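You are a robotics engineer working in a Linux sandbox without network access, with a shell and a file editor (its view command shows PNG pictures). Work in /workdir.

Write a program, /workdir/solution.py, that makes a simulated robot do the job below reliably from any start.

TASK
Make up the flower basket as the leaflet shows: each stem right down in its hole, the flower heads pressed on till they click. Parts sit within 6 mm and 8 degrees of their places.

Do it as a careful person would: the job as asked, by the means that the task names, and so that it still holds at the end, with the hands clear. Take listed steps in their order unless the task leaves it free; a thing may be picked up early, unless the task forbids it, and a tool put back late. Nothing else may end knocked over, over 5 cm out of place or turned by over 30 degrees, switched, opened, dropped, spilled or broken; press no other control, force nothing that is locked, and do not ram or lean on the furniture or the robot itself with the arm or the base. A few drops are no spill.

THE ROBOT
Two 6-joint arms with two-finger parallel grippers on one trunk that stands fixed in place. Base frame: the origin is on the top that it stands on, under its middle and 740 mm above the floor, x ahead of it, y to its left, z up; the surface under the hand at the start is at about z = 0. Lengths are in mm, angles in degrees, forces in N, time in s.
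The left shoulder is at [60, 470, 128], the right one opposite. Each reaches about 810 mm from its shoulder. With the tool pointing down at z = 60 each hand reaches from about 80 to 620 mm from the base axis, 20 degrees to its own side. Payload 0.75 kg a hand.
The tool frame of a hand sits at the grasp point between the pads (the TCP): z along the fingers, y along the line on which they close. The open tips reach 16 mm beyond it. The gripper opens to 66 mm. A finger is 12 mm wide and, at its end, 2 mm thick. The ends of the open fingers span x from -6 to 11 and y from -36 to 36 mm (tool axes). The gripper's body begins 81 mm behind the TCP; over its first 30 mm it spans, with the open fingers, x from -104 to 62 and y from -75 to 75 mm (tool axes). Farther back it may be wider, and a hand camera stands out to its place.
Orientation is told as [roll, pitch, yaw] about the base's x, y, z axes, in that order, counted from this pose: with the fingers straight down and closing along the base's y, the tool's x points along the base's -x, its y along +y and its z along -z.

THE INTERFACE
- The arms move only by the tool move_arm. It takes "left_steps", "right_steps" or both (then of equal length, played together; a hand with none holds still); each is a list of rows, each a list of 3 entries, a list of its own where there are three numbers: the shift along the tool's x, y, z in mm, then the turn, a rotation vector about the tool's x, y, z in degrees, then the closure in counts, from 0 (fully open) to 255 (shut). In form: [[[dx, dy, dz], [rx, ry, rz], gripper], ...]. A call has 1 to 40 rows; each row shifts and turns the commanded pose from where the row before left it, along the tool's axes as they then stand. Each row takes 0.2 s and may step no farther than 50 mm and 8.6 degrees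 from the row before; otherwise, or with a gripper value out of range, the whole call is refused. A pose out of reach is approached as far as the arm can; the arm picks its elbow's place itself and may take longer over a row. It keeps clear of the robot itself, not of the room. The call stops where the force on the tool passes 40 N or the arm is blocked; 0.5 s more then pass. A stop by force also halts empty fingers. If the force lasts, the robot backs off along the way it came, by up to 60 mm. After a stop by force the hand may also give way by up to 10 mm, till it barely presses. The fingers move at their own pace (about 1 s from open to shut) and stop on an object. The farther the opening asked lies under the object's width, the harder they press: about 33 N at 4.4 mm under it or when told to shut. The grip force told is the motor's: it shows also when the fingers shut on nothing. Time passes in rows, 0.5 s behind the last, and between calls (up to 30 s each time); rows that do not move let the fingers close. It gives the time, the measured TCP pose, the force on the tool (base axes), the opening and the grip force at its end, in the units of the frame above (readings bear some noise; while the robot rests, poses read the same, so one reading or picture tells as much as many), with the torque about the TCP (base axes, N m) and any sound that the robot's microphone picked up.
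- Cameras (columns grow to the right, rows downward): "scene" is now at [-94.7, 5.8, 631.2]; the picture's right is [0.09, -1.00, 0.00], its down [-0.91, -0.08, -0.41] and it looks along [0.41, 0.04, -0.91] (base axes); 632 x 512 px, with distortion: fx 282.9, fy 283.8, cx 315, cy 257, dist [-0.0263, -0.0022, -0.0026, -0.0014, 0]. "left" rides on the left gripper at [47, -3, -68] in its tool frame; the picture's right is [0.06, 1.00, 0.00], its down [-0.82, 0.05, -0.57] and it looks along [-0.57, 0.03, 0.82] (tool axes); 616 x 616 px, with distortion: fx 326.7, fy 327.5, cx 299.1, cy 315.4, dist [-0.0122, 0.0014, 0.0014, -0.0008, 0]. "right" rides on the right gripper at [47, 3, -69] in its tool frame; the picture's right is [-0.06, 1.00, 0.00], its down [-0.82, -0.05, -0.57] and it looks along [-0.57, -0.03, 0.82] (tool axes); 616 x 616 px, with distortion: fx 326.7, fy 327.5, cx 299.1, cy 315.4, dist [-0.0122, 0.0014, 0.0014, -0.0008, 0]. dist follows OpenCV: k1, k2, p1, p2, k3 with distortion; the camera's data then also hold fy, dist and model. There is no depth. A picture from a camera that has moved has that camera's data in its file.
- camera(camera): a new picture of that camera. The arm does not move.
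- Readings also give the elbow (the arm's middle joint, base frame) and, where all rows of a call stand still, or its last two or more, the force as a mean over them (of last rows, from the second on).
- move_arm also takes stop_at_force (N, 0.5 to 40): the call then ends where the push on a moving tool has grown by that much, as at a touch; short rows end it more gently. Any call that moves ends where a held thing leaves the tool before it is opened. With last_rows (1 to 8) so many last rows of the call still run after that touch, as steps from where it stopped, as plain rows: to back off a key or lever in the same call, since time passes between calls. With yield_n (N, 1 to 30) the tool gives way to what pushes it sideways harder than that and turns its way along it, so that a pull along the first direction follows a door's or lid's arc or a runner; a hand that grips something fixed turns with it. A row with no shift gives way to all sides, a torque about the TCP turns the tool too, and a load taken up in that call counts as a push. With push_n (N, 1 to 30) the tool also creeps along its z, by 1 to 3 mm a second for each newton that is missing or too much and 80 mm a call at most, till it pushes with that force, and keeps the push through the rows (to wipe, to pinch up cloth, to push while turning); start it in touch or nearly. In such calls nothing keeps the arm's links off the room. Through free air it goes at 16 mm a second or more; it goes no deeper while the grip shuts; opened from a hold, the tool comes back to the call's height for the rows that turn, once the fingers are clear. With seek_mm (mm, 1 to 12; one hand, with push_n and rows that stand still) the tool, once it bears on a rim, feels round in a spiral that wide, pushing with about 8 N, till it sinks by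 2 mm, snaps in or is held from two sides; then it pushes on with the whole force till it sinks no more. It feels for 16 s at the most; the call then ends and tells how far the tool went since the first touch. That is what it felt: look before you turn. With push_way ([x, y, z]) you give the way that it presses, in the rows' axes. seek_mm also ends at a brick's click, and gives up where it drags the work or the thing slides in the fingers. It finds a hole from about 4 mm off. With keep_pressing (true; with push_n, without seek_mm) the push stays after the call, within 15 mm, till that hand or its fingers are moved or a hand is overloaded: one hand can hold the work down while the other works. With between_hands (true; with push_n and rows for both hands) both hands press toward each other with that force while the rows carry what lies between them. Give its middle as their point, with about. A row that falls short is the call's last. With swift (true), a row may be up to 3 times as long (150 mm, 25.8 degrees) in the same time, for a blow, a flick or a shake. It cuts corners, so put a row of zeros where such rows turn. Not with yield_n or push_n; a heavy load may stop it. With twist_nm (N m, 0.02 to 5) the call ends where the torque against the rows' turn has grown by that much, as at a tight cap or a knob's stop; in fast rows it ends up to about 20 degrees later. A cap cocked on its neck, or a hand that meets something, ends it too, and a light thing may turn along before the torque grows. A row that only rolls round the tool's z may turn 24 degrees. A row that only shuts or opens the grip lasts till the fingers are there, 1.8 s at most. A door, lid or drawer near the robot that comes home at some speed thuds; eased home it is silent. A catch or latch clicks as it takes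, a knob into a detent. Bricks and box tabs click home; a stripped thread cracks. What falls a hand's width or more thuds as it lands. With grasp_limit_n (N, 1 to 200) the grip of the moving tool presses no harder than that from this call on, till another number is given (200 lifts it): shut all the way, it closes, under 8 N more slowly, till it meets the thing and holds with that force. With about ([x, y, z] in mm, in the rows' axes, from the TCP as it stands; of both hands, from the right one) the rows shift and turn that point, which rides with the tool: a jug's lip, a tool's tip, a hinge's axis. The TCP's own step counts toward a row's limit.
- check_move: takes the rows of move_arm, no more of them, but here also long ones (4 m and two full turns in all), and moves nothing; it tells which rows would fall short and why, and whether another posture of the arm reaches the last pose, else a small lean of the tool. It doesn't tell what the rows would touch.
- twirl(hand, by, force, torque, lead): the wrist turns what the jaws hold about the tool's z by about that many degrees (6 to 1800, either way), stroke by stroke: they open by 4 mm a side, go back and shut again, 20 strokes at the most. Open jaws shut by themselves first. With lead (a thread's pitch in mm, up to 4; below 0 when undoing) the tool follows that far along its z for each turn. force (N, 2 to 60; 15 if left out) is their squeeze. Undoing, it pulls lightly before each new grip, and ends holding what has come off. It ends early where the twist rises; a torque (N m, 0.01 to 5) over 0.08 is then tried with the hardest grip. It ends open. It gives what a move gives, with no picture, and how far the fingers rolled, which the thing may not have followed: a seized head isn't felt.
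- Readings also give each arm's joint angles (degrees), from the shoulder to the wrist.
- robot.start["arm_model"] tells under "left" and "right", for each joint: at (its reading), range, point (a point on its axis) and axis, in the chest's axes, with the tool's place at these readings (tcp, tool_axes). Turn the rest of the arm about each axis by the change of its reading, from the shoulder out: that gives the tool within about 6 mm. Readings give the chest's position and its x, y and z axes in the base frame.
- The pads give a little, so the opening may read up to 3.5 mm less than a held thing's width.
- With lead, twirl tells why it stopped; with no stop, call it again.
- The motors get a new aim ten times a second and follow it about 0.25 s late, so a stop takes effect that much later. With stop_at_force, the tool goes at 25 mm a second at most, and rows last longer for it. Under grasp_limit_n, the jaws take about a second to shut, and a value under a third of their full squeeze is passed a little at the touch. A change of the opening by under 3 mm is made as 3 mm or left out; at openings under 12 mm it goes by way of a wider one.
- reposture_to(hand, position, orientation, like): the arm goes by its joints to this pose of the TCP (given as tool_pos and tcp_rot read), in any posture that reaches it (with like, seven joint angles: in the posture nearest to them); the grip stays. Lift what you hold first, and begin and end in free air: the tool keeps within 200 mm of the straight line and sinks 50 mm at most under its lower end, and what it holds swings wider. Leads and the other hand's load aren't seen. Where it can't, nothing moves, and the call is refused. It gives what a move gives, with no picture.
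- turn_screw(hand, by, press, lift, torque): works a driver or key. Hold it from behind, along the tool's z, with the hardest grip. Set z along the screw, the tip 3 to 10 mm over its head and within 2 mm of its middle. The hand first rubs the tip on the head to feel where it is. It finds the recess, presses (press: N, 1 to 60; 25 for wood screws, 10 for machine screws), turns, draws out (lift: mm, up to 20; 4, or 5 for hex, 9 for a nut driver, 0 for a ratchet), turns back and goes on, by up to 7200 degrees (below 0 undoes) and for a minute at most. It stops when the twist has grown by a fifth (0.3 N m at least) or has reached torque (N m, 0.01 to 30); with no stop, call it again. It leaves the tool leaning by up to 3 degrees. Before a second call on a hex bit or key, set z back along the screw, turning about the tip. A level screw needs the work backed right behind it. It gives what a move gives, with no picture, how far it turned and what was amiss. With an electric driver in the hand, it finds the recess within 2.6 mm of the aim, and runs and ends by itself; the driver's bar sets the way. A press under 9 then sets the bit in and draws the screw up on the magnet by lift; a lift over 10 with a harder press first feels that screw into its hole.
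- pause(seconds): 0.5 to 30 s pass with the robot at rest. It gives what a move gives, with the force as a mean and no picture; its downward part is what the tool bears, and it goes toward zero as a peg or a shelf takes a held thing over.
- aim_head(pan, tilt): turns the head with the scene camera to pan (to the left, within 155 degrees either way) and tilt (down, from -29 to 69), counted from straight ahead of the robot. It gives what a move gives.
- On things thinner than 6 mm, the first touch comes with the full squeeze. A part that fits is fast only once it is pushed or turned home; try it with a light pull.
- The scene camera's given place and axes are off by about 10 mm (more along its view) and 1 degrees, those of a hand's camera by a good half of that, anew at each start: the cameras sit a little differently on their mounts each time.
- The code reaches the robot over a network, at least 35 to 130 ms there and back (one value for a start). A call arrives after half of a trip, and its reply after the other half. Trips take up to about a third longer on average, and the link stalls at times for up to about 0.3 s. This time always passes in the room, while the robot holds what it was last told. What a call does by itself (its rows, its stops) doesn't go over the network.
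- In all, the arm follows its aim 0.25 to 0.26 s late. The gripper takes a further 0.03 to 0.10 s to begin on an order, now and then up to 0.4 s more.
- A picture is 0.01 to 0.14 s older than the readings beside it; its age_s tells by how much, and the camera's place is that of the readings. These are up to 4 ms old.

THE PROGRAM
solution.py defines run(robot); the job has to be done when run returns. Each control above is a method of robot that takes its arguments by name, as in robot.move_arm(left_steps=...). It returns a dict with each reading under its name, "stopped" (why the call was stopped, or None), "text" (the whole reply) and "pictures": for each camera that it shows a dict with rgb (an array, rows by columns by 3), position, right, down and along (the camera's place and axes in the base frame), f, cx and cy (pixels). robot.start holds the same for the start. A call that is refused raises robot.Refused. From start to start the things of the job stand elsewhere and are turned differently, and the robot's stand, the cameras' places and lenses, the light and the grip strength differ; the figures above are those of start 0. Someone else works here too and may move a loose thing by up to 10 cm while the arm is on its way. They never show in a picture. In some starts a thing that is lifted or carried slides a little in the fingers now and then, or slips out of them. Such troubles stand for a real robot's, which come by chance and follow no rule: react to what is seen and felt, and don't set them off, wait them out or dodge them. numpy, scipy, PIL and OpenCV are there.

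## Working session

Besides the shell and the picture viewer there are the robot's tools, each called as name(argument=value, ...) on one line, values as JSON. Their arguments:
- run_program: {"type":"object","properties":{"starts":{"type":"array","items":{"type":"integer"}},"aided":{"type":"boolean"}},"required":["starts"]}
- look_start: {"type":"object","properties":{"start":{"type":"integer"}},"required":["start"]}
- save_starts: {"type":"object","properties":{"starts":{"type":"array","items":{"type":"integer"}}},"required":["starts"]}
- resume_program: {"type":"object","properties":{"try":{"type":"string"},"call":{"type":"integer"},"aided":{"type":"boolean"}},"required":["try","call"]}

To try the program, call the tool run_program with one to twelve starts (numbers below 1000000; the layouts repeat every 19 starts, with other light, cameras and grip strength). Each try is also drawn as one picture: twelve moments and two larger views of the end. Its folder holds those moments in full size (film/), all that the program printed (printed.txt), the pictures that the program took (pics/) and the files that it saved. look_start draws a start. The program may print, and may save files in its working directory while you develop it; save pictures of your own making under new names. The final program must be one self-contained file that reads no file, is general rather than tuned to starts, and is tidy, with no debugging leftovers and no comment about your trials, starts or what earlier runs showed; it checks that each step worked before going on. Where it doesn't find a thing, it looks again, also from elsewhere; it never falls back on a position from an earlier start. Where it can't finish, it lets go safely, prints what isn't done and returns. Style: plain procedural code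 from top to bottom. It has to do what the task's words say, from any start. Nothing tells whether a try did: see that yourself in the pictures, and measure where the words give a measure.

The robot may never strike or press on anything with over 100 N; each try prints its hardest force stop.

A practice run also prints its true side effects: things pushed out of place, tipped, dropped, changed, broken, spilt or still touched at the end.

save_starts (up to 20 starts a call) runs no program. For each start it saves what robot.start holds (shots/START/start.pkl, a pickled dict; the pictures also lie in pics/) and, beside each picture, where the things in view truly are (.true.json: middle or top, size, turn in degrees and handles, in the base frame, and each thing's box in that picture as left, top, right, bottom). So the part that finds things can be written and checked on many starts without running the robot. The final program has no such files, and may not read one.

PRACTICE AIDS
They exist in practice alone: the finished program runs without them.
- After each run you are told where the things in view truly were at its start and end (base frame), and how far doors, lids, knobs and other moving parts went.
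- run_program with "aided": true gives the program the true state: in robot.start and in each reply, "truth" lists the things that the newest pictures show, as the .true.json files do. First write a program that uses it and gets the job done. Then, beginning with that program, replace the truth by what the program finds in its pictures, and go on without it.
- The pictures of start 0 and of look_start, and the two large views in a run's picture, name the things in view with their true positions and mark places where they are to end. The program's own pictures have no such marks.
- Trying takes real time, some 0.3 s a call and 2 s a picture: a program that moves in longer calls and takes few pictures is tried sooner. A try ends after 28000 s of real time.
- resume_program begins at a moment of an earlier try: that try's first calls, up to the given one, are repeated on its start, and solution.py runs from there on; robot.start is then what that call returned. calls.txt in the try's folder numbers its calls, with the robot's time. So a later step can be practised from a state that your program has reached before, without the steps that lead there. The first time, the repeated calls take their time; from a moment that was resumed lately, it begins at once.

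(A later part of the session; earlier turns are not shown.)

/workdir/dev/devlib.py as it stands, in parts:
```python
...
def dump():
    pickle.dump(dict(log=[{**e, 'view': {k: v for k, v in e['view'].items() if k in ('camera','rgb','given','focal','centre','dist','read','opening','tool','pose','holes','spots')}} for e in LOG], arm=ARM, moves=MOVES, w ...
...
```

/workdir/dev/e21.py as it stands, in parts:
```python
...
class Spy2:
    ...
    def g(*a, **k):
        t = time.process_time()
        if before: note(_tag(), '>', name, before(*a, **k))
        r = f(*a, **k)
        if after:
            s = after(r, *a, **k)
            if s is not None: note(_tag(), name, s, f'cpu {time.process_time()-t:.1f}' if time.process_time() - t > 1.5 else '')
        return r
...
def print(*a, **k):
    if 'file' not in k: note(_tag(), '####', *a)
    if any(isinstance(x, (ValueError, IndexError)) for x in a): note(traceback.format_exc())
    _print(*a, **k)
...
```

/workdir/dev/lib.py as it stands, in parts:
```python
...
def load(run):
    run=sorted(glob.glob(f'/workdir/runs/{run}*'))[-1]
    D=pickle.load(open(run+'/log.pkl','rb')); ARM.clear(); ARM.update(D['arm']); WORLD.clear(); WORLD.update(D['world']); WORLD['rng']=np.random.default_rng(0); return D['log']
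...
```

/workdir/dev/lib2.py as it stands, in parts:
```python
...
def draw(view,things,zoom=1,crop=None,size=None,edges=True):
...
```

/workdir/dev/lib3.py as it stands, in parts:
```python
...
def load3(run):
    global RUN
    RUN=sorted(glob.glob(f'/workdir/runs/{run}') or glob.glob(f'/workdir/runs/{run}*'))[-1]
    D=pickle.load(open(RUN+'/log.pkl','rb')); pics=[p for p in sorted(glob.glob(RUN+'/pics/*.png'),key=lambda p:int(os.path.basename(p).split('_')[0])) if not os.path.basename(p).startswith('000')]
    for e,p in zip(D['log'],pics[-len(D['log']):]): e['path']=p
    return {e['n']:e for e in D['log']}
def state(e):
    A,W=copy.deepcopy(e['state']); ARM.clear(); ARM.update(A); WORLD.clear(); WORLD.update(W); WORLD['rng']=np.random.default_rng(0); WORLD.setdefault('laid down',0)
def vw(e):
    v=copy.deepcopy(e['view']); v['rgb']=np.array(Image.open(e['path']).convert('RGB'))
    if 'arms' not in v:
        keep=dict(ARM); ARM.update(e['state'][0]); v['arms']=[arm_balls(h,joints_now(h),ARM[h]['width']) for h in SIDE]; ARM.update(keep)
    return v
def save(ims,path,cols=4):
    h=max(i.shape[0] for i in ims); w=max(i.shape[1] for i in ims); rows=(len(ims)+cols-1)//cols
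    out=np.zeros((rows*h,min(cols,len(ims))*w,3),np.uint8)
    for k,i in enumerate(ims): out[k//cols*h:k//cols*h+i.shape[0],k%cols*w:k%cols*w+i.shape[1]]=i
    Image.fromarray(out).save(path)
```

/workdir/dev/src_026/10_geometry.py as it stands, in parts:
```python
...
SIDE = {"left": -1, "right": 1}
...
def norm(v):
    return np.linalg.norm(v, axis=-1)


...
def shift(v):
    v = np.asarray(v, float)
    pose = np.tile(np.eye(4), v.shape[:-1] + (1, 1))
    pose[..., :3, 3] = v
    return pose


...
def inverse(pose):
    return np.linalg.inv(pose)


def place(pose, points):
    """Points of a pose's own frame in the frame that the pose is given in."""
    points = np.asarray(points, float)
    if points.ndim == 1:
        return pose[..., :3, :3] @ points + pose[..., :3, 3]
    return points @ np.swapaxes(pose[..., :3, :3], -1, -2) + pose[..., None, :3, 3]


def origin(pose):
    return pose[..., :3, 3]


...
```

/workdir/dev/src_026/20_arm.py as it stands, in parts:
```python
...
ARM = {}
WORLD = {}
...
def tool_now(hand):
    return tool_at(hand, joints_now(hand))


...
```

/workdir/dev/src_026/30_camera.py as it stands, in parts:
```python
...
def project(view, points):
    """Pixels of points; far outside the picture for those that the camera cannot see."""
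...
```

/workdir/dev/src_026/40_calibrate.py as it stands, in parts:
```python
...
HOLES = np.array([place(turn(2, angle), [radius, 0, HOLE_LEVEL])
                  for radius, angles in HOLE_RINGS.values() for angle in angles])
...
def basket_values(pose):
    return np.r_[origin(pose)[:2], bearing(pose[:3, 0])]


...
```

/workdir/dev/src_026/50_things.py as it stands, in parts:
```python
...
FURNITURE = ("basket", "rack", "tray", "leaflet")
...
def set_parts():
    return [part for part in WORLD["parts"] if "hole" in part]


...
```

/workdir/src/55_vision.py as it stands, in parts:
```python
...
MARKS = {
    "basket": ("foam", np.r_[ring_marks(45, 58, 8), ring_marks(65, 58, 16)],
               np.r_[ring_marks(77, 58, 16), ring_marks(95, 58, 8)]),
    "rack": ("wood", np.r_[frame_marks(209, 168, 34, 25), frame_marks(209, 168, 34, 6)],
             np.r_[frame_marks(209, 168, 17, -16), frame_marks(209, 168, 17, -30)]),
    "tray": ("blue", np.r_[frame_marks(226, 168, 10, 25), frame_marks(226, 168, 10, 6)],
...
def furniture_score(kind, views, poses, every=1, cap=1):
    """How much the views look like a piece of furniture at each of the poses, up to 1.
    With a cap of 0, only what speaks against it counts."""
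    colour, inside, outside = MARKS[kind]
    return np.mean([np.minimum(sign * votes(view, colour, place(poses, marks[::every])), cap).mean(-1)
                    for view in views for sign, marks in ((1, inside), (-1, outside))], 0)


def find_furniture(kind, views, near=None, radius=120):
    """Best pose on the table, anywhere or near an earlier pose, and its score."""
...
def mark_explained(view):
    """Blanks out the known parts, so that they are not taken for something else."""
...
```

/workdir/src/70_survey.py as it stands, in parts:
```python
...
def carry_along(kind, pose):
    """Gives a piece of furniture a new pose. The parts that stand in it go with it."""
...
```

```bash
cd /workdir && cat > /tmp/t2.py <<'E'
exec(open('/workdir/dev/lib3.py').read())
ims=[]
for s,n0 in ((41,102),(43,397),(47,349),(58,468),(61,291),(43,328)):
    L=load3(f'028_start{s}'); ns=sorted(L)
    sc=[n for n in ns if n>n0 and L[n]['view']['camera']=='scene'][0]
    ow=[n for n in ns if n<sc][-1]
    state(L[sc]); scene,own=mark_explained(vw(L[sc])),mark_explained(vw(L[ow]))
    old=WORLD['basket']['seen']; new=find_furniture('basket',[scene,own],old)[0]
    print(s,sc,ow,origin(old),origin(new),[t['centre'] for t in L[sc]['truth'] if 'basket' in t['name']])
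    for vs in ([scene],[own],[scene,own]):
        print('   ',[np.round([furniture_score('basket',vs,p,cap=c) for p in (old,new)],2) for c in (1,0)])
    for v in (scene,own):
        im=v['rgb'].copy()
        for p,c in ((old,(255,0,0)),(new,(255,0,255))):
            for q in project(v,place(p,MARKS['basket'][1])): cv2.circle(im,tuple(q.round().astype(int).tolist()),1,c,-1)
        ims.append(cv2.resize(im,(480,480*im.shape[0]//im.shape[1])))
save(ims,'/tmp/a.png',4)
E
python /tmp/t2.py
```

```text
41 108 107 [389.67  58.1    0.  ] [326.95  43.85   0.  ] [[327.0, 47.0, 31.0]]
    [array([0.15, 0.27], dtype=float32), array([-0.04, -0.02], dtype=float32)]
    [array([0., 0.], dtype=float32), array([0., 0.], dtype=float32)]
    [array([0.08, 0.13], dtype=float32), array([-0.02, -0.01], dtype=float32)]
43 401 400 [363.83  41.8    0.  ] [338.5   37.18   0.  ] [[327.0, 33.0, 31.0]]
    [array([0.08, 0.52], dtype=float32), array([-0.12,  0.  ], dtype=float32)]
    [array([0., 0.], dtype=float32), array([0., 0.], dtype=float32)]
    [array([0.04, 0.26], dtype=float32), array([-0.06,  0.  ], dtype=float32)]
47 353 352 [400.61 -75.68   0.  ] [323.34 -78.92   0.  ] [[324.0, -82.0, 31.0]]
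    [array([0.12, 0.5 ], dtype=float32), array([-0.1, -0.1], dtype=float32)]
    [array([0.04, 0.27], dtype=float32), array([-0.12, -0.04], dtype=float32)]
    [array([0.08, 0.38], dtype=float32), array([-0.11, -0.07], dtype=float32)]
58 472 471 [346.32 -25.09   0.  ] [282.87  -8.07   0.  ] [[275.0, -9.0, 31.0]]
    [array([0.2 , 0.45], dtype=float32), array([-0.08, -0.1 ], dtype=float32)]
    [array([0.02, 0.12], dtype=float32), array([-0.12,  0.  ], dtype=float32)]
    [array([0.11, 0.29], dtype=float32), array([-0.1 , -0.05], dtype=float32)]
61 295 294 [365.57  33.28   0.  ] [322.61  18.03   0.  ] [[323.0, 31.0, 31.0]]
    [array([0.18, 0.42], dtype=float32), array([-0.18, -0.1 ], dtype=float32)]
    [array([0.05, 0.28], dtype=float32), array([-0.11, -0.08], dtype=float32)]
    [array([0.11, 0.35], dtype=float32), array([-0.15, -0.09], dtype=float32)]
43 331 330 [362.    34.03   0.  ] [334.81  36.7    0.  ] [[327.0, 33.0, 31.0]]
    [array([0.21, 0.69], dtype=float32), array([-0.13,  0.  ], dtype=float32)]
    [array([0.23, 0.29], dtype=float32), array([-0.08, -0.04], dtype=float32)]
    [array([0.22, 0.49], dtype=float32), array([-0.11, -0.02], dtype=float32)]
```

View /tmp/a.png

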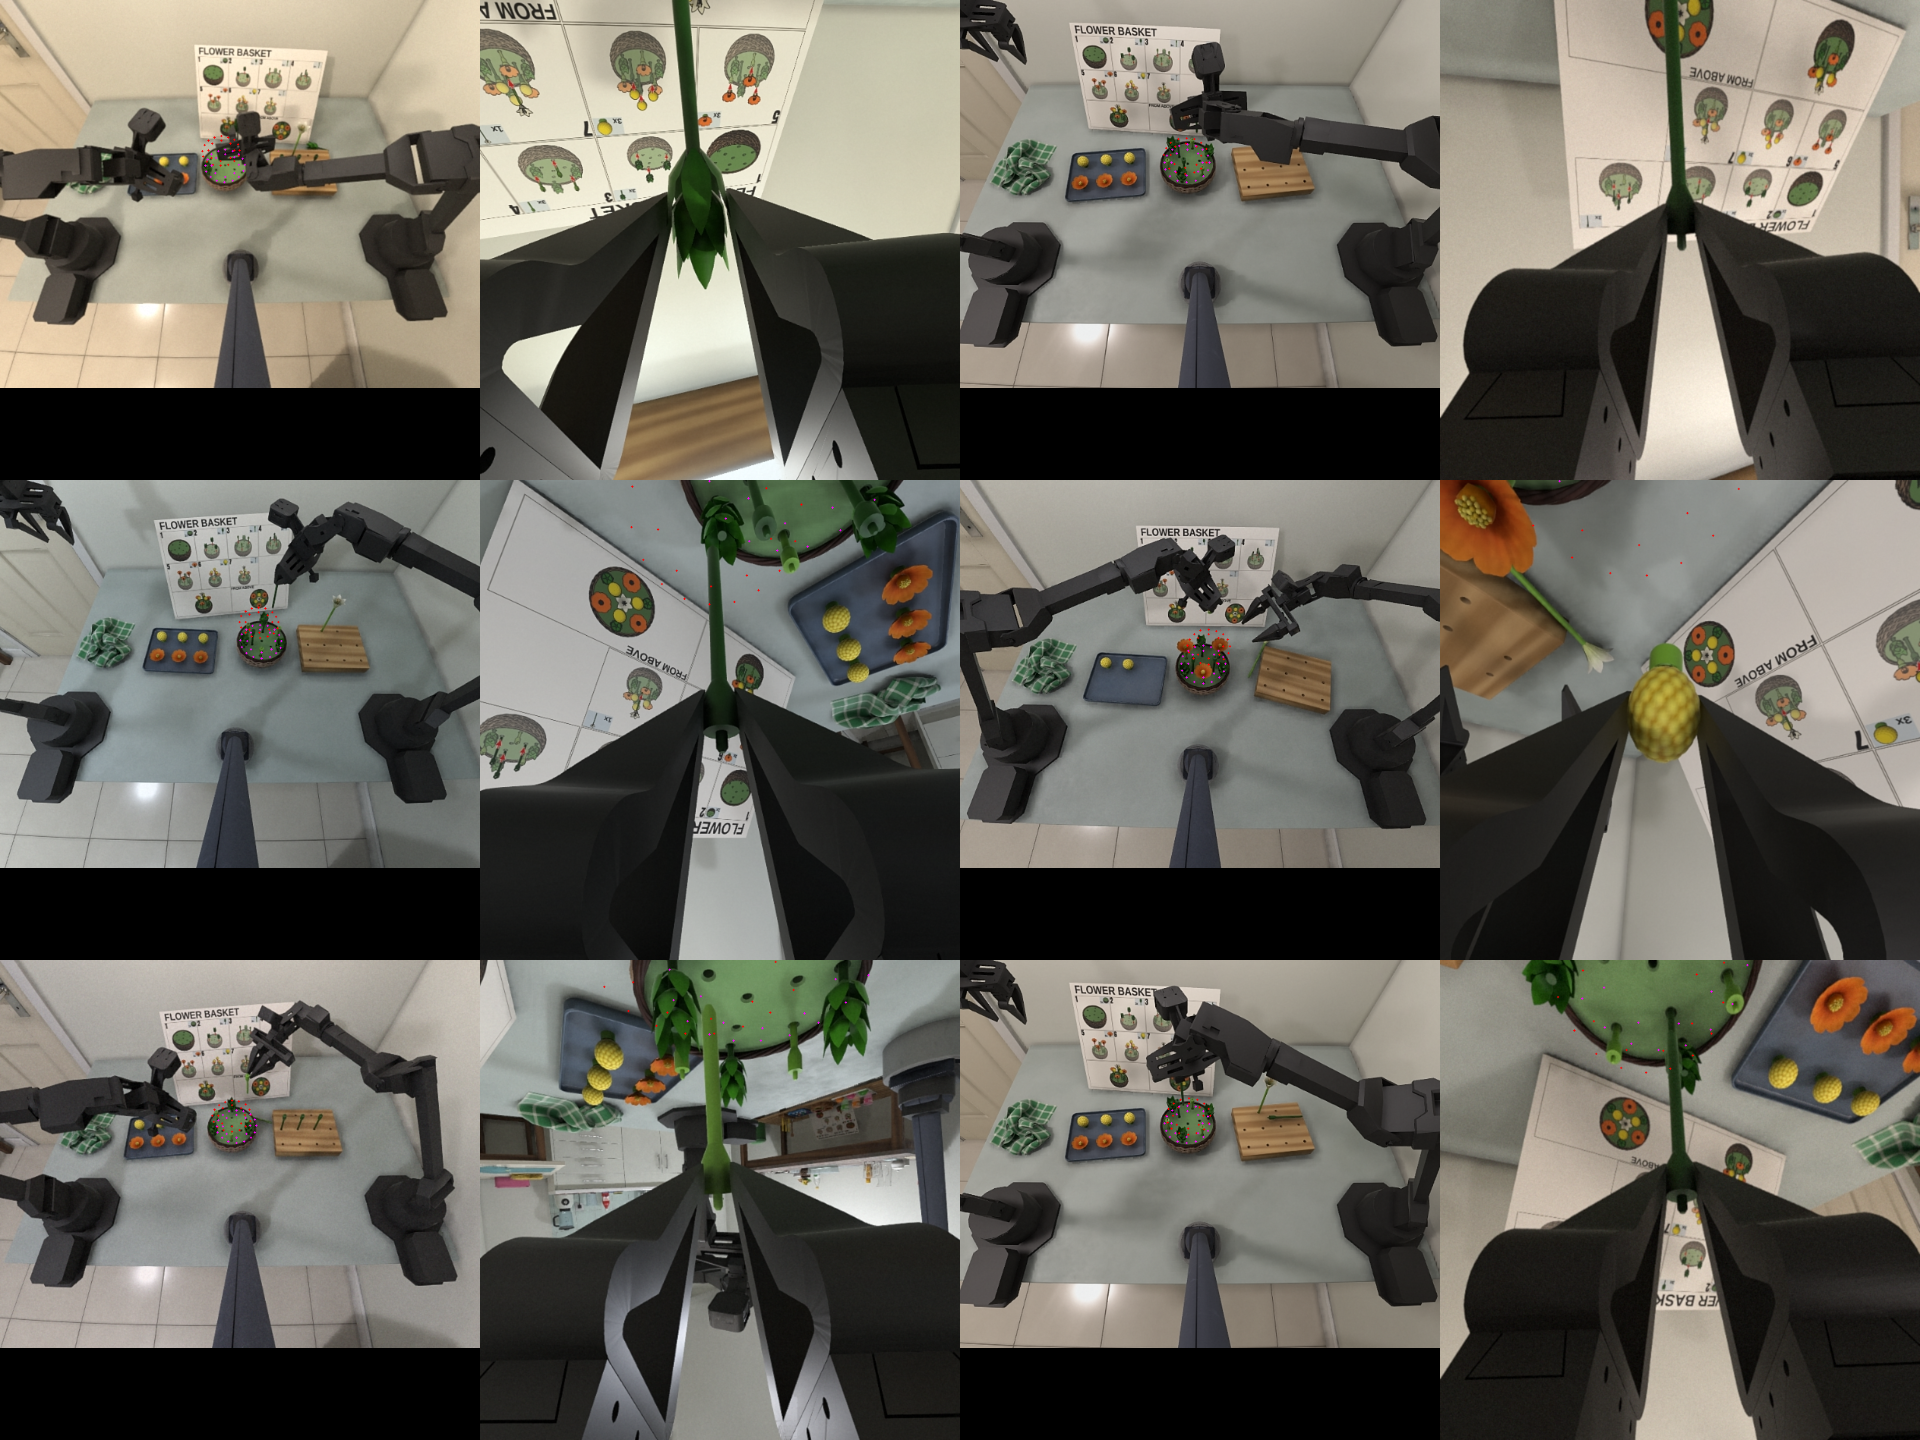

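```bash
cd /workdir && nproc && free -g | head -2 && cat > dev/hm1.py <<'E'
exec(open('/workdir/dev/lib3.py').read())
import sys
from multiprocessing import Pool
def job(run):
    L=load3(run); ns=sorted(L); rng=np.random.default_rng(1); out=[]
    for i,n in enumerate(ns):
        e=L[n]
        if e['view']['camera']=='scene' and e['stack'][-1]=='hover' and i+1<len(ns) and 'watch' in L[ns[i+1]]['stack']:
            for d in (0,rng.uniform(12,100)):
                state(e); a=rng.uniform(0,6.3); s=shift([d*np.cos(a),d*np.sin(a),0])
                carry_along('basket',s@WORLD['basket']['pose']); old=s@WORLD['basket']['seen']
                for h in SIDE:
                    if ARM[h]['holds']: ARM[h]['holds']['pose']=tool_now(h)@ARM[h]['in hand']
                V=[mark_explained(vw(L[m])) for m in (n,ns[i-1],ns[i+1])]
                row={'run':run,'n':n,'d':d,'set':len(set_parts())}
                for name,vs in (('s',V[:1]),('so',V[:2]),('sow',V),('w',V[2:])):
                    new=find_furniture('basket',vs,old)[0]
                    row[name]=(norm(origin(new)-origin(old)),np.array([[[furniture_score('basket',[v],p,cap=c) for p in (old,new)] for c in (1,0)] for v in vs]))
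                out.append(row)
    return out
runs=[r.split('/')[-1] for r in sorted(glob.glob('/workdir/runs/026_*')+glob.glob('/workdir/runs/027_*'))]
with Pool(4) as P: R=sum(P.map(job,runs),[])
pickle.dump(R,open('/tmp/hm.pkl','wb')); print(len(R))
E
time OMP_NUM_THREADS=1 python dev/hm1.py
```

```text
2
               total        used        free      shared  buff/cache   available
Mem:               3           0           3           0           0           3
734
real	1m11.549s
user	2m16.233s
sys	0m3.326s
```

```bash
cd /workdir && cat > /tmp/t3.py <<'E'
import pickle,numpy as np
np.set_printoptions(precision=2,suppress=True,linewidth=200)
R=pickle.load(open('/tmp/hm.pkl','rb'))
U=[r for r in R if r['d']==0]; M=[r for r in R if r['d']>0]
for name in ('s','so','sow','w'):
    def feat(r):
        d,a=r[name]; g=a[:,:,1]-a[:,:,0]
        return np.r_[g.sum(0)*(d>9),d]
    fu=np.array([feat(r) for r in U]); fm=np.array([feat(r) for r in M]); dm=np.array([r['d'] for r in M])
    print(name,'unmoved top gain1',np.sort(fu[:,0])[::-1][:10],'gain0',np.sort(fu[:,1])[::-1][:8])
    print('   moved pct gain1',np.percentile(fm[:,0],[2,5,10,20,50]),'gain0',np.percentile(fm[:,1],[2,5,10,20,50]))
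    for t1,t0 in ((.3,.16),(.2,.03),(.15,.03),(.15,.0),(.2,-1),(.25,-1),(.1,.03),(.3,.05)):
        f=lambda x:(x[:,0]>t1)&(x[:,1]>t0)
        print('     ',t1,t0,'false',f(fu).sum(),'/',len(fu),'missed',(~f(fm)).sum(),'/',len(fm),' missed>25mm',(~f(fm)&(dm>25)).sum())
E
python /tmp/t3.py
```

```text
s unmoved top gain1 [0.18 0.16 0.16 0.15 0.15 0.15 0.14 0.14 0.13 0.13] gain0 [0.03 0.03 0.02 0.02 0.01 0.01 0.01 0.  ]
   moved pct gain1 [0.08 0.11 0.15 0.2  0.35] gain0 [-0.04 -0.02  0.    0.03  0.1 ]
      0.3 0.16 false 0 / 367 missed 273 / 367  missed>25mm 215
      0.2 0.03 false 0 / 367 missed 117 / 367  missed>25mm 82
      0.15 0.03 false 0 / 367 missed 99 / 367  missed>25mm 74
      0.15 0.0 false 2 / 367 missed 67 / 367  missed>25mm 48
      0.2 -1 false 0 / 367 missed 72 / 367  missed>25mm 40
      0.25 -1 false 0 / 367 missed 109 / 367  missed>25mm 62
      0.1 0.03 false 1 / 367 missed 87 / 367  missed>25mm 68
      0.3 0.05 false 0 / 367 missed 170 / 367  missed>25mm 117
so unmoved top gain1 [0.36 0.27 0.25 0.25 0.24 0.24 0.21 0.21 0.2  0.19] gain0 [0.08 0.06 0.06 0.04 0.03 0.02 0.02 0.02]
   moved pct gain1 [0.17 0.21 0.27 0.37 0.6 ] gain0 [-0.03 -0.01  0.02  0.06  0.19]
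      0.3 0.16 false 0 / 367 missed 159 / 367  missed>25mm 119
      0.2 0.03 false 4 / 367 missed 53 / 367  missed>25mm 42
      0.15 0.03 false 5 / 367 missed 48 / 367  missed>25mm 40
      0.15 0.0 false 8 / 367 missed 30 / 367  missed>25mm 25
      0.2 -1 false 8 / 367 missed 15 / 367  missed>25mm 7
      0.25 -1 false 2 / 367 missed 28 / 367  missed>25mm 13
      0.1 0.03 false 5 / 367 missed 45 / 367  missed>25mm 39
      0.3 0.05 false 1 / 367 missed 85 / 367  missed>25mm 57
sow unmoved top gain1 [0.76 0.52 0.51 0.4  0.35 0.35 0.35 0.27 0.26 0.24] gain0 [0.22 0.17 0.17 0.13 0.12 0.12 0.09 0.08]
   moved pct gain1 [0.29 0.34 0.47 0.7  1.  ] gain0 [-0.01  0.03  0.07  0.13  0.35]
      0.3 0.16 false 3 / 367 missed 95 / 367  missed>25mm 68
      0.2 0.03 false 10 / 367 missed 18 / 367  missed>25mm 16
      0.15 0.03 false 12 / 367 missed 18 / 367  missed>25mm 16
      0.15 0.0 false 16 / 367 missed 12 / 367  missed>25mm 11
      0.2 -1 false 14 / 367 missed 1 / 367  missed>25mm 0
      0.25 -1 false 9 / 367 missed 4 / 367  missed>25mm 2
      0.1 0.03 false 13 / 367 missed 17 / 367  missed>25mm 16
      0.3 0.05 false 7 / 367 missed 31 / 367  missed>25mm 24
w unmoved top gain1 [0.43 0.34 0.32 0.32 0.28 0.27 0.23 0.22 0.21 0.21] gain0 [0.12 0.1  0.08 0.07 0.07 0.04 0.04 0.04]
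   moved pct gain1 [0.16 0.2  0.25 0.31 0.48] gain0 [-0.08 -0.04 -0.    0.06  0.16]
      0.3 0.16 false 0 / 367 missed 185 / 367  missed>25mm 140
      0.2 0.03 false 8 / 367 missed 56 / 367  missed>25mm 31
      0.15 0.03 false 9 / 367 missed 53 / 367  missed>25mm 29
      0.15 0.0 false 12 / 367 missed 46 / 367  missed>25mm 24
      0.2 -1 false 11 / 367 missed 17 / 367  missed>25mm 5
      0.25 -1 false 6 / 367 missed 37 / 367  missed>25mm 15
      0.1 0.03 false 10 / 367 missed 53 / 367  missed>25mm 29
      0.3 0.05 false 3 / 367 missed 86 / 367  missed>25mm 51
```

```bash
cd /workdir && cat > /tmp/t3.py <<'E'
import pickle,numpy as np
np.set_printoptions(precision=2,suppress=True,linewidth=200)
R=pickle.load(open('/tmp/hm.pkl','rb'))
U=[r for r in R if r['d']==0]; M=[r for r in R if r['d']>0]
for name in ('s','so','sow'):
    def feat(r):
        d,a=r[name]; g=a[:,:,1]-a[:,:,0]
        return np.r_[g.sum(0),d]
    fu=np.array([feat(r) for r in U]); fm=np.array([feat(r) for r in M]); dm=np.array([r['d'] for r in M])
    k=np.argsort(-fu[:,0]*(fu[:,2]>9))[:12]
    print(name); 
    for i in k: print('    ',U[i]['run'],U[i]['n'],U[i]['set'],fu[i])
    for t1,td in ((.2,9),(.2,15),(.15,15),(.17,18),(.25,15),(.3,15)):
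        f=lambda x:(x[:,0]>t1)&(x[:,2]>td)
        print('     ',t1,td,'false',f(fu).sum(),'/',len(fu),'missed',(~f(fm)).sum(),'/',len(fm),' missed>25mm',(~f(fm)&(dm>25)).sum())
E
python /tmp/t3.py
```

```text
s
     027_start39 440 10 [ 0.18 -0.02 47.35]
     026_start25 285 7 [ 0.16 -0.01 11.86]
     026_start31 218 5 [ 0.16  0.03 10.16]
     027_start38 470 10 [ 0.15 -0.   31.85]
     026_start31 346 9 [ 0.15  0.02 10.21]
     027_start54 399 8 [ 0.15 -0.   34.79]
     027_start47 396 7 [ 0.14  0.01 10.28]
     026_start37 82 0 [  0.14  -0.06 125.81]
     027_start38 402 8 [ 0.13 -0.   10.97]
     027_start38 542 11 [0.13 0.   9.57]
     026_start33 393 9 [ 0.13 -0.02 11.05]
     027_start43 195 2 [  0.12   0.   103.15]
      0.2 9 false 0 / 367 missed 72 / 367  missed>25mm 40
      0.2 15 false 0 / 367 missed 81 / 367  missed>25mm 40
      0.15 15 false 3 / 367 missed 51 / 367  missed>25mm 18
      0.17 18 false 1 / 367 missed 80 / 367  missed>25mm 26
      0.25 15 false 0 / 367 missed 113 / 367  missed>25mm 62
      0.3 15 false 0 / 367 missed 141 / 367  missed>25mm 85
so
     026_start31 218 5 [ 0.36  0.08 10.08]
     027_start38 646 14 [0.27 0.04 9.6 ]
     027_start38 542 11 [ 0.25  0.02 11.06]
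     026_start37 82 0 [  0.25  -0.1  174.47]
     026_start31 485 13 [0.24 0.06 9.34]
     027_start43 195 2 [ 0.24 -0.   99.94]
     026_start31 515 14 [ 0.21  0.02 13.21]
     026_start31 281 7 [ 0.21  0.03 12.37]
     027_start39 472 11 [ 0.2   0.   10.61]
     027_start38 609 13 [0.19 0.   9.16]
     026_start31 192 4 [0.17 0.06 9.58]
     027_start47 582 11 [ 0.15 -0.01 10.59]
      0.2 9 false 8 / 367 missed 15 / 367  missed>25mm 7
      0.2 15 false 2 / 367 missed 29 / 367  missed>25mm 7
      0.15 15 false 3 / 367 missed 20 / 367  missed>25mm 2
      0.17 18 false 2 / 367 missed 43 / 367  missed>25mm 3
      0.25 15 false 0 / 367 missed 41 / 367  missed>25mm 13
      0.3 15 false 0 / 367 missed 63 / 367  missed>25mm 25
sow
     026_start31 218 5 [ 0.76  0.17 10.61]
     026_start31 160 3 [ 0.52  0.22 12.27]
     026_start31 416 11 [0.51 0.17 9.86]
     026_start31 553 15 [ 0.4   0.09 10.92]
     026_start31 281 7 [ 0.35  0.12 11.43]
     026_start31 250 6 [ 0.35  0.12 11.35]
     026_start31 192 4 [ 0.35  0.13 11.09]
     027_start38 542 11 [0.27 0.04 9.89]
     026_start31 382 10 [0.26 0.08 9.51]
     027_start38 374 7 [0.24 0.   9.85]
     027_start51 464 10 [0.23 0.03 9.74]
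     026_start31 515 14 [ 0.21  0.04 12.27]
      0.2 9 false 14 / 367 missed 1 / 367  missed>25mm 0
      0.2 15 false 0 / 367 missed 12 / 367  missed>25mm 0
      0.15 15 false 0 / 367 missed 12 / 367  missed>25mm 0
      0.17 18 false 0 / 367 missed 35 / 367  missed>25mm 0
      0.25 15 false 0 / 367 missed 14 / 367  missed>25mm 2
      0.3 15 false 0 / 367 missed 19 / 367  missed>25mm 3
```

```bash
cd /workdir && cat > dev/hm2.py <<'E'
exec(open('/workdir/dev/lib3.py').read())
from multiprocessing import Pool
def job(run):
    L=load3(run); ns=sorted(L); rng=np.random.default_rng(1); out=[]
    for i,n in enumerate(ns):
        e=L[n]
        if e['view']['camera']=='scene' and 'head_error' in e['state'][1]:
            ov=e['stack'][-1]=='overview'
            for kind in FURNITURE:
                if kind=='basket' and not ov: continue
                for d in (0,rng.uniform(20,100)):
                    state(e); a=rng.uniform(0,6.3); s=shift([d*np.cos(a),d*np.sin(a),0])
                    carry_along(kind,s@WORLD[kind]['pose']); old=s@WORLD[kind]['seen']
                    for ex in ((0,1) if ov else (1,)):
                        v=vw(e)
                        if ex: mark_explained(v)
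                        new=find_furniture(kind,[v],None if ov else old)[0]
                        out.append((run,n,kind,ov,ex,d,norm(origin(new)-origin(old)),furniture_score(kind,[v],new)-furniture_score(kind,[v],old),norm(origin(new)-origin(inverse(s)@old))))
    return out
runs=[r.split('/')[-1] for r in sorted(glob.glob('/workdir/runs/026_*')[:6]+glob.glob('/workdir/runs/027_*'))]
with Pool(2) as P: R=sum(P.map(job,runs),[])
pickle.dump(R,open('/tmp/hm2.pkl','wb'))
for kind in FURNITURE:
    for ov,ex in ((0,1),(1,0),(1,1)):
        U=[r for r in R if r[2:5]==(kind,ov,ex) and r[5]==0]; M=[r for r in R if r[2:5]==(kind,ov,ex) and r[5]>0]
        if not U: continue
        print(kind,ov,ex,len(U),'false',[(r[0][:3]+r[0][9:],r[1],round(r[6]),round(float(r[7]),2)) for r in sorted(U,key=lambda r:-r[7]) if r[6]>15][:5],'missed',sum(not(r[6]>15 and r[7]>.2) for r in M),'wrong',sum(r[6]>15 and r[7]>.2 and r[8]>20 for r in M))
E
time OMP_NUM_THREADS=1 python dev/hm2.py
```

```text
basket 1 0 86 false [] missed 0 wrong 0
basket 1 1 86 false [('02745', 244, 16, 0.28), ('02741', 530, 17, 0.07), ('02741', 549, 18, 0.07), ('02741', 585, 18, 0.07), ('02741', 512, 18, 0.06)] missed 4 wrong 0
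rack 0 1 280 false [('02754', 106, 127, 0.18), ('02753', 457, 97, 0.18), ('02749', 188, 20, 0.16), ('02636', 103, 102, 0.15), ('02749', 206, 20, 0.15)] missed 10 wrong 5
rack 1 0 86 false [] missed 0 wrong 0
rack 1 1 86 false [] missed 0 wrong 0
tray 0 1 280 false [('02646', 120, 73, 0.22), ('02745', 182, 128, 0.19), ('02743', 97, 104, 0.18), ('02640', 305, 118, 0.17), ('02754', 270, 81, 0.17)] missed 25 wrong 5
tray 1 0 86 false [] missed 0 wrong 0
tray 1 1 86 false [] missed 0 wrong 0
leaflet 0 1 280 false [('02739', 186, 133, 0.18), ('02739', 560, 133, 0.16), ('02636', 475, 34, 0.15), ('02631', 346, 141, 0.15), ('02745', 67, 29, 0.15)] missed 63 wrong 71
leaflet 1 0 86 false [] missed 0 wrong 0
leaflet 1 1 86 false [] missed 0 wrong 0
real	1m37.774s
user	2m54.330s
sys	0m17.697s
```

```bash
cd /workdir && grep -n "" runs/028_start41/notes.txt | sed -n '/moved basket \[-53/,$p' | cut -c1-190 | head -90
```

```text
97:[281 t366] DROP-like: moved basket [-53.66   2.76  -0.  ]
98:[281 t366] > lay_down 
99:[286 t378] relax load 0 snaps 0 
100:[288 t382] > take_stock 
101:[290 t384] > survey basket
102:[294 t388] > seek short stem
103:[302 t398] search short stem [ 410.56 -470.11    4.6 ] tilt 86.7 worth 1.91 true-est [2.44 6.11 0.4 ] tilt 87 z [-4.0, 14.0] 
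104:[302 t398] choose_grip == short stem [ 410.56 -470.11    4.6 ] tilt 86.7 hold ['right', 65.0, 50.0, 12.5] worth 0.0 open 33.6 lean 37 
105:[305 t403] settle 0.95 short stem [ 409.21 -470.23    4.22] tilt 86.4 true-est [3.79 6.23 0.78] tilt 87 z [-4.0, 14.0] 
106:[309 t410] pick_up width 10.5 
107:[315 t417] settle 0.97 short stem [352.09  22.57 165.98] tilt 0.5 true-est [-3.09  3.43 -0.98] tilt 1 z [125.0, 204.0] 
108:[315 t417] measure foot in seat [ -1.46   4.58 103.87] tilt 0.2 in hand [51.21  0.58 57.15] basket [331.89  69.55   0.96] width 10.5 
109:[315 t417] hover hole 6 worth 7.6 q [ 54.16  20.45 102.23  57.37  16.21 -68.09] 
110:[322 t425] settle 0.86 short stem [358.02  21.03 114.45] tilt 10.5 true-est [-4.02  3.97 -1.45] tilt 11 z [73.0, 153.0] 
111:[322 t425] measure foot in seat [ 7.34 15.56 53.34] tilt 10.1 in hand [40.88 -0.62 62.98] basket [330.53  65.36   1.28] width 10.5 
112:[324 t428] come_to miss [-0.39  0.44 -0.56] 
113:[325 t430] lower to 21.0: [ 1.11  6.15 34.08] F [ 2.8  2.1 13.2] 
114:[332 t437] settle 0.81 short stem [351.62  13.25 106.07] tilt 0.2 true-est [-2.62  2.75  1.93] tilt 0 z [68.0, 148.0] 
115:[332 t437] measure foot in seat [-0.22  3.25 44.51] tilt 0.4 in hand [43.02  0.63 67.07] basket [331.2   62.56  -0.19] width 10.5 
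116:[334 t440] come_to miss [-0.5   0.1  -0.78] 
117:[335 t441] lower to 21.0: [ 0.82  3.84 30.9 ] F [ 1.6 -0.2 10.2] 
118:[340 t444] settle 0.93 short stem [351.19   7.89 109.61] tilt 2.1 true-est [-3.19  3.11  0.39] tilt 2 z [70.0, 150.0] 
119:[340 t444] measure foot in seat [-0.17 -2.69 48.35] tilt 2.2 in hand [44.08  0.34 63.76] basket [331.08  61.28  -0.21] width 10.5 
120:[342 t447] come_to miss [-0.05  0.49  0.79] 
121:[343 t449] lower to 21.0: [ 1.32  4.38 32.63] F [-0.3  0.1  9.8] 
122:[348 t451] settle 0.91 short stem [352.34   7.49 107.78] tilt 1.8 true-est [-3.34  3.51  0.22] tilt 2 z [68.0, 148.0] 
123:[348 t451] measure foot in seat [ 0.71 -2.62 46.29] tilt 2.0 in hand [45.31  0.13 62.34] basket [331.53  61.35  -0.08] width 10.5 
124:[352 t456] come_to miss [ 0.36  0.24 -0.57] 
125:[353 t458] lower to 21.0: [ 0.96  5.17 32.61] F [ 0.4 -0.9  7.7] 
126:[353 t458] #### Trouble: the short stem does not go in
127:[353 t458] > take_stock 
128:[358 t465] > survey basket
129:[368 t476] settle 0.95 short stem [331.97   1.71 161.49] tilt 2.4 true-est [-2.97  4.29 -1.49] tilt 2 z [120.0, 200.0] 
130:[368 t476] measure foot in seat [-4.52 -4.12 98.99] tilt 2.6 in hand [46.58  0.45 58.46] basket [325.45  57.43   1.23] width 10.5 
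131:[368 t476] hover hole 6 worth 8.3 q [ 63.25  17.07 103.99 -29.24  18.1   37.06] 
132:[375 t483] settle 0.98 short stem [337.33   9.01 131.81] tilt 3.6 true-est [-3.33  4.99  0.19] tilt 6 z [92.0, 172.0] 
133:[375 t483] measure foot in seat [-1.36  8.31 70.18] tilt 3.4 in hand [44.18  0.77 58.06] basket [325.96  57.87   0.33] width 10.5 
134:[376 t485] come_to miss [ -2.32 -10.11 -31.46] 
135:[377 t488] lower to 21.0: [ 0.81 16.25 30.07] F [-5.  -4.  24.8] 
136:[383 t494] settle 0.79 short stem [340.23   7.89 112.46] tilt 13.1 true-est [-3.23  4.11  1.54] tilt 13 z [74.0, 154.0] 
137:[383 t494] measure foot in seat [ 3.17 23.9  51.27] tilt 12.9 in hand [32.29  1.54 66.11] basket [326.01  49.69   0.68] width 10.5 
138:[385 t498] come_to miss [-0.42  0.04  1.16] 
139:[386 t500] lower to 21.0: [ 1.22  5.12 31.22] F [ 2.4  5.6 13.1] 
140:[389 t501] #### Trouble: the basket has been moved
141:[389 t501] > take_stock 
142:[394 t508] > survey basket
143:[406 t520] settle 0.92 short stem [324.45 -16.57 161.4 ] tilt 4.2 true-est [-2.45  3.57 -1.4 ] tilt 4 z [120.0, 200.0] 
144:[406 t520] measure foot in seat [-2.31  3.71 99.34] tilt 3.5 in hand [26.86  1.19 66.25] basket [325.67  37.55   0.84] width 10.5 
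145:[406 t520] hover hole 6 worth 9.0 q [ 59.65  16.5  100.02  -0.61  31.32  -0.83] 
146:[410 t524] settle 0.78 short stem [329.57 -13.07 112.53] tilt 16.3 true-est [-2.57  3.07  0.47] tilt 16 z [73.0, 153.0] 
147:[410 t524] measure foot in seat [ 1.28 21.03 52.04] tilt 16.2 in hand [11.09  0.85 72.62] basket [324.36  35.13   0.47] width 10.5 
148:[416 t532] come_to miss [-0.45  0.18 -1.13] 
149:[417 t534] lower to 21.0: [ 0.1   5.16 31.65] F [ 3.   4.5 15.5] 
150:[420 t536] #### Trouble: the basket has been moved
151:[420 t536] > take_stock 
152:[426 t542] > survey basket
153:[430 t546] > lay_down 
154:[430 t546] #### Trouble: there is no way to put the short stem down
155:[430 t546] > take_stock 
156:[433 t550] > lay_down 
157:[433 t550] #### Trouble: there is no way to put the short stem down
158:[433 t550] > take_stock 
159:[435 t551] > lay_down 
160:[435 t551] #### Trouble: there is no way to put the short stem down
161:[435 t551] > take_stock 
162:[437 t552] > lay_down 
163:[437 t552] #### Trouble: there is no way to put the short stem down
164:[437 t552] > take_stock 
165:[439 t553] > lay_down 
166:[439 t553] #### Trouble: there is no way to put the short stem down
167:[440 t556] > lay_down 
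168:[440 t556] #### Not done: the hands could not be cleared away: there is no way to put the short stem down
169:[440 t556] #### Not done: 1 x short stem not in the basket
170:[440 t556] #### Not done: 3 x long stem not in the basket
171:[440 t556] #### Not done: 3 x cosmos head not in the basket
172:[440 t556] #### Not done: 3 x pompom head not in the basket
173:[440 t556] #### Not done: 1 x lily not in the basket
174:[440 t556] #### set 5 snaps 0 cpu 45 wall 1102
```

```bash
cd /workdir && cat > /tmp/t2.py <<'E'
exec(open('/workdir/dev/lib3.py').read())
ims=[]
L=load3(f'028_start41'); ns=sorted(L)
for n in ns:
    if 255<=n<=332:
        e=L[n]; state(e); print(n,e['view']['camera'],e['stack'][-2:],basket_values(WORLD['basket']['pose']),origin(WORLD['basket']['seen']),[(t['centre'],t.get('turn',t.get('yaw'))) for t in e['truth'] if 'basket' in t['name']])
for n,m in ((292,296),(294,296),(315,317),(322,330)):
    n=min(ns,key=lambda k:abs(k-n)); m=min(ns,key=lambda k:abs(k-m))
    state(L[m]); v=vw(L[n]); im=draw(v,[WORLD['basket']]+set_parts())
    for q in project(v,place(WORLD['basket']['pose'],HOLES)): cv2.circle(im,tuple(q.round().astype(int).tolist()),4,(255,255,0),1)
    ims.append(im)
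save(ims,'/tmp/a.png',2)
E
python /tmp/t2.py
```

```text
256 left ['measure', 'watch'] [330.4   43.85   2.23] [328.93  41.41   0.  ] [([327.0, 48.0, 31.0], -87.0)]
271 right ['take_step', 'set_in_place'] [331.11  44.27   1.65] [328.93  41.41   0.  ] [([327.0, 48.0, 31.0], -87.0)]
272 left ['take_step', 'set_in_place'] [331.11  44.27   1.65] [328.93  41.41   0.  ] [([327.0, 48.0, 31.0], -87.0)]
276 right ['g', 'pick_up'] [330.32  44.62   2.3 ] [328.93  41.41   0.  ] [([328.0, 74.0, 31.0], -98.0)]
290 scene ['take_stock', 'overview'] [383.98  41.86   2.3 ] [382.59  38.65   0.  ] [([328.0, 74.0, 31.0], -98.0)]
292 left ['survey', 'inspect'] [332.54  69.38   2.3 ] [331.16  66.16   0.  ] [([328.0, 74.0, 31.0], -98.0)]
294 left ['survey', 'inspect'] [332.54  69.38   2.3 ] [331.16  66.16   0.  ] [([328.0, 74.0, 31.0], -98.0)]
298 right ['seek', 'inspect'] [330.62  70.47  -7.92] [331.16  66.16   0.  ] [([328.0, 74.0, 31.0], -98.0)]
300 right ['seek', 'inspect'] [330.62  70.47  -7.92] [331.16  66.16   0.  ] [([328.0, 74.0, 31.0], -98.0)]
302 right ['seek', 'inspect'] [330.62  70.47  -7.92] [331.16  66.16   0.  ] [([328.0, 74.0, 31.0], -98.0)]
305 right ['g', 'pick_up'] [330.62  70.47  -7.92] [331.16  66.16   0.  ] [([328.0, 74.0, 31.0], -98.0)]
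312 right ['g', 'hover'] [330.62  70.47  -7.92] [331.16  66.16   0.  ] [([328.0, 74.0, 31.0], -98.0)]
313 scene ['g', 'hover'] [330.62  70.47  -7.92] [331.16  66.16   0.  ] [([328.0, 74.0, 31.0], -98.0)]
315 left ['measure', 'watch'] [330.62  70.47  -7.92] [331.16  66.16   0.  ] [([328.0, 74.0, 31.0], -98.0)]
317 right ['take_step', 'set_in_place'] [331.89  69.55  -7.88] [331.16  66.16   0.  ] [([328.0, 73.0, 31.0], -98.0)]
319 left ['measure', 'watch'] [331.89  69.55  -7.88] [331.16  66.16   0.  ] [([327.0, 71.0, 31.0], -100.0)]
322 left ['measure', 'watch'] [331.89  69.55  -7.88] [331.16  66.16   0.  ] [([327.0, 71.0, 31.0], -100.0)]
327 right ['take_step', 'set_in_place'] [330.53  65.36  -8.86] [331.16  66.16   0.  ] [([323.0, 63.0, 31.0], -107.0)]
328 scene ['take_step', 'set_in_place'] [330.53  65.36  -8.86] [331.16  66.16   0.  ] [([323.0, 63.0, 31.0], -107.0)]
332 left ['measure', 'watch'] [330.53  65.36  -8.86] [331.16  66.16   0.  ] [([323.0, 63.0, 31.0], -107.0)]
```

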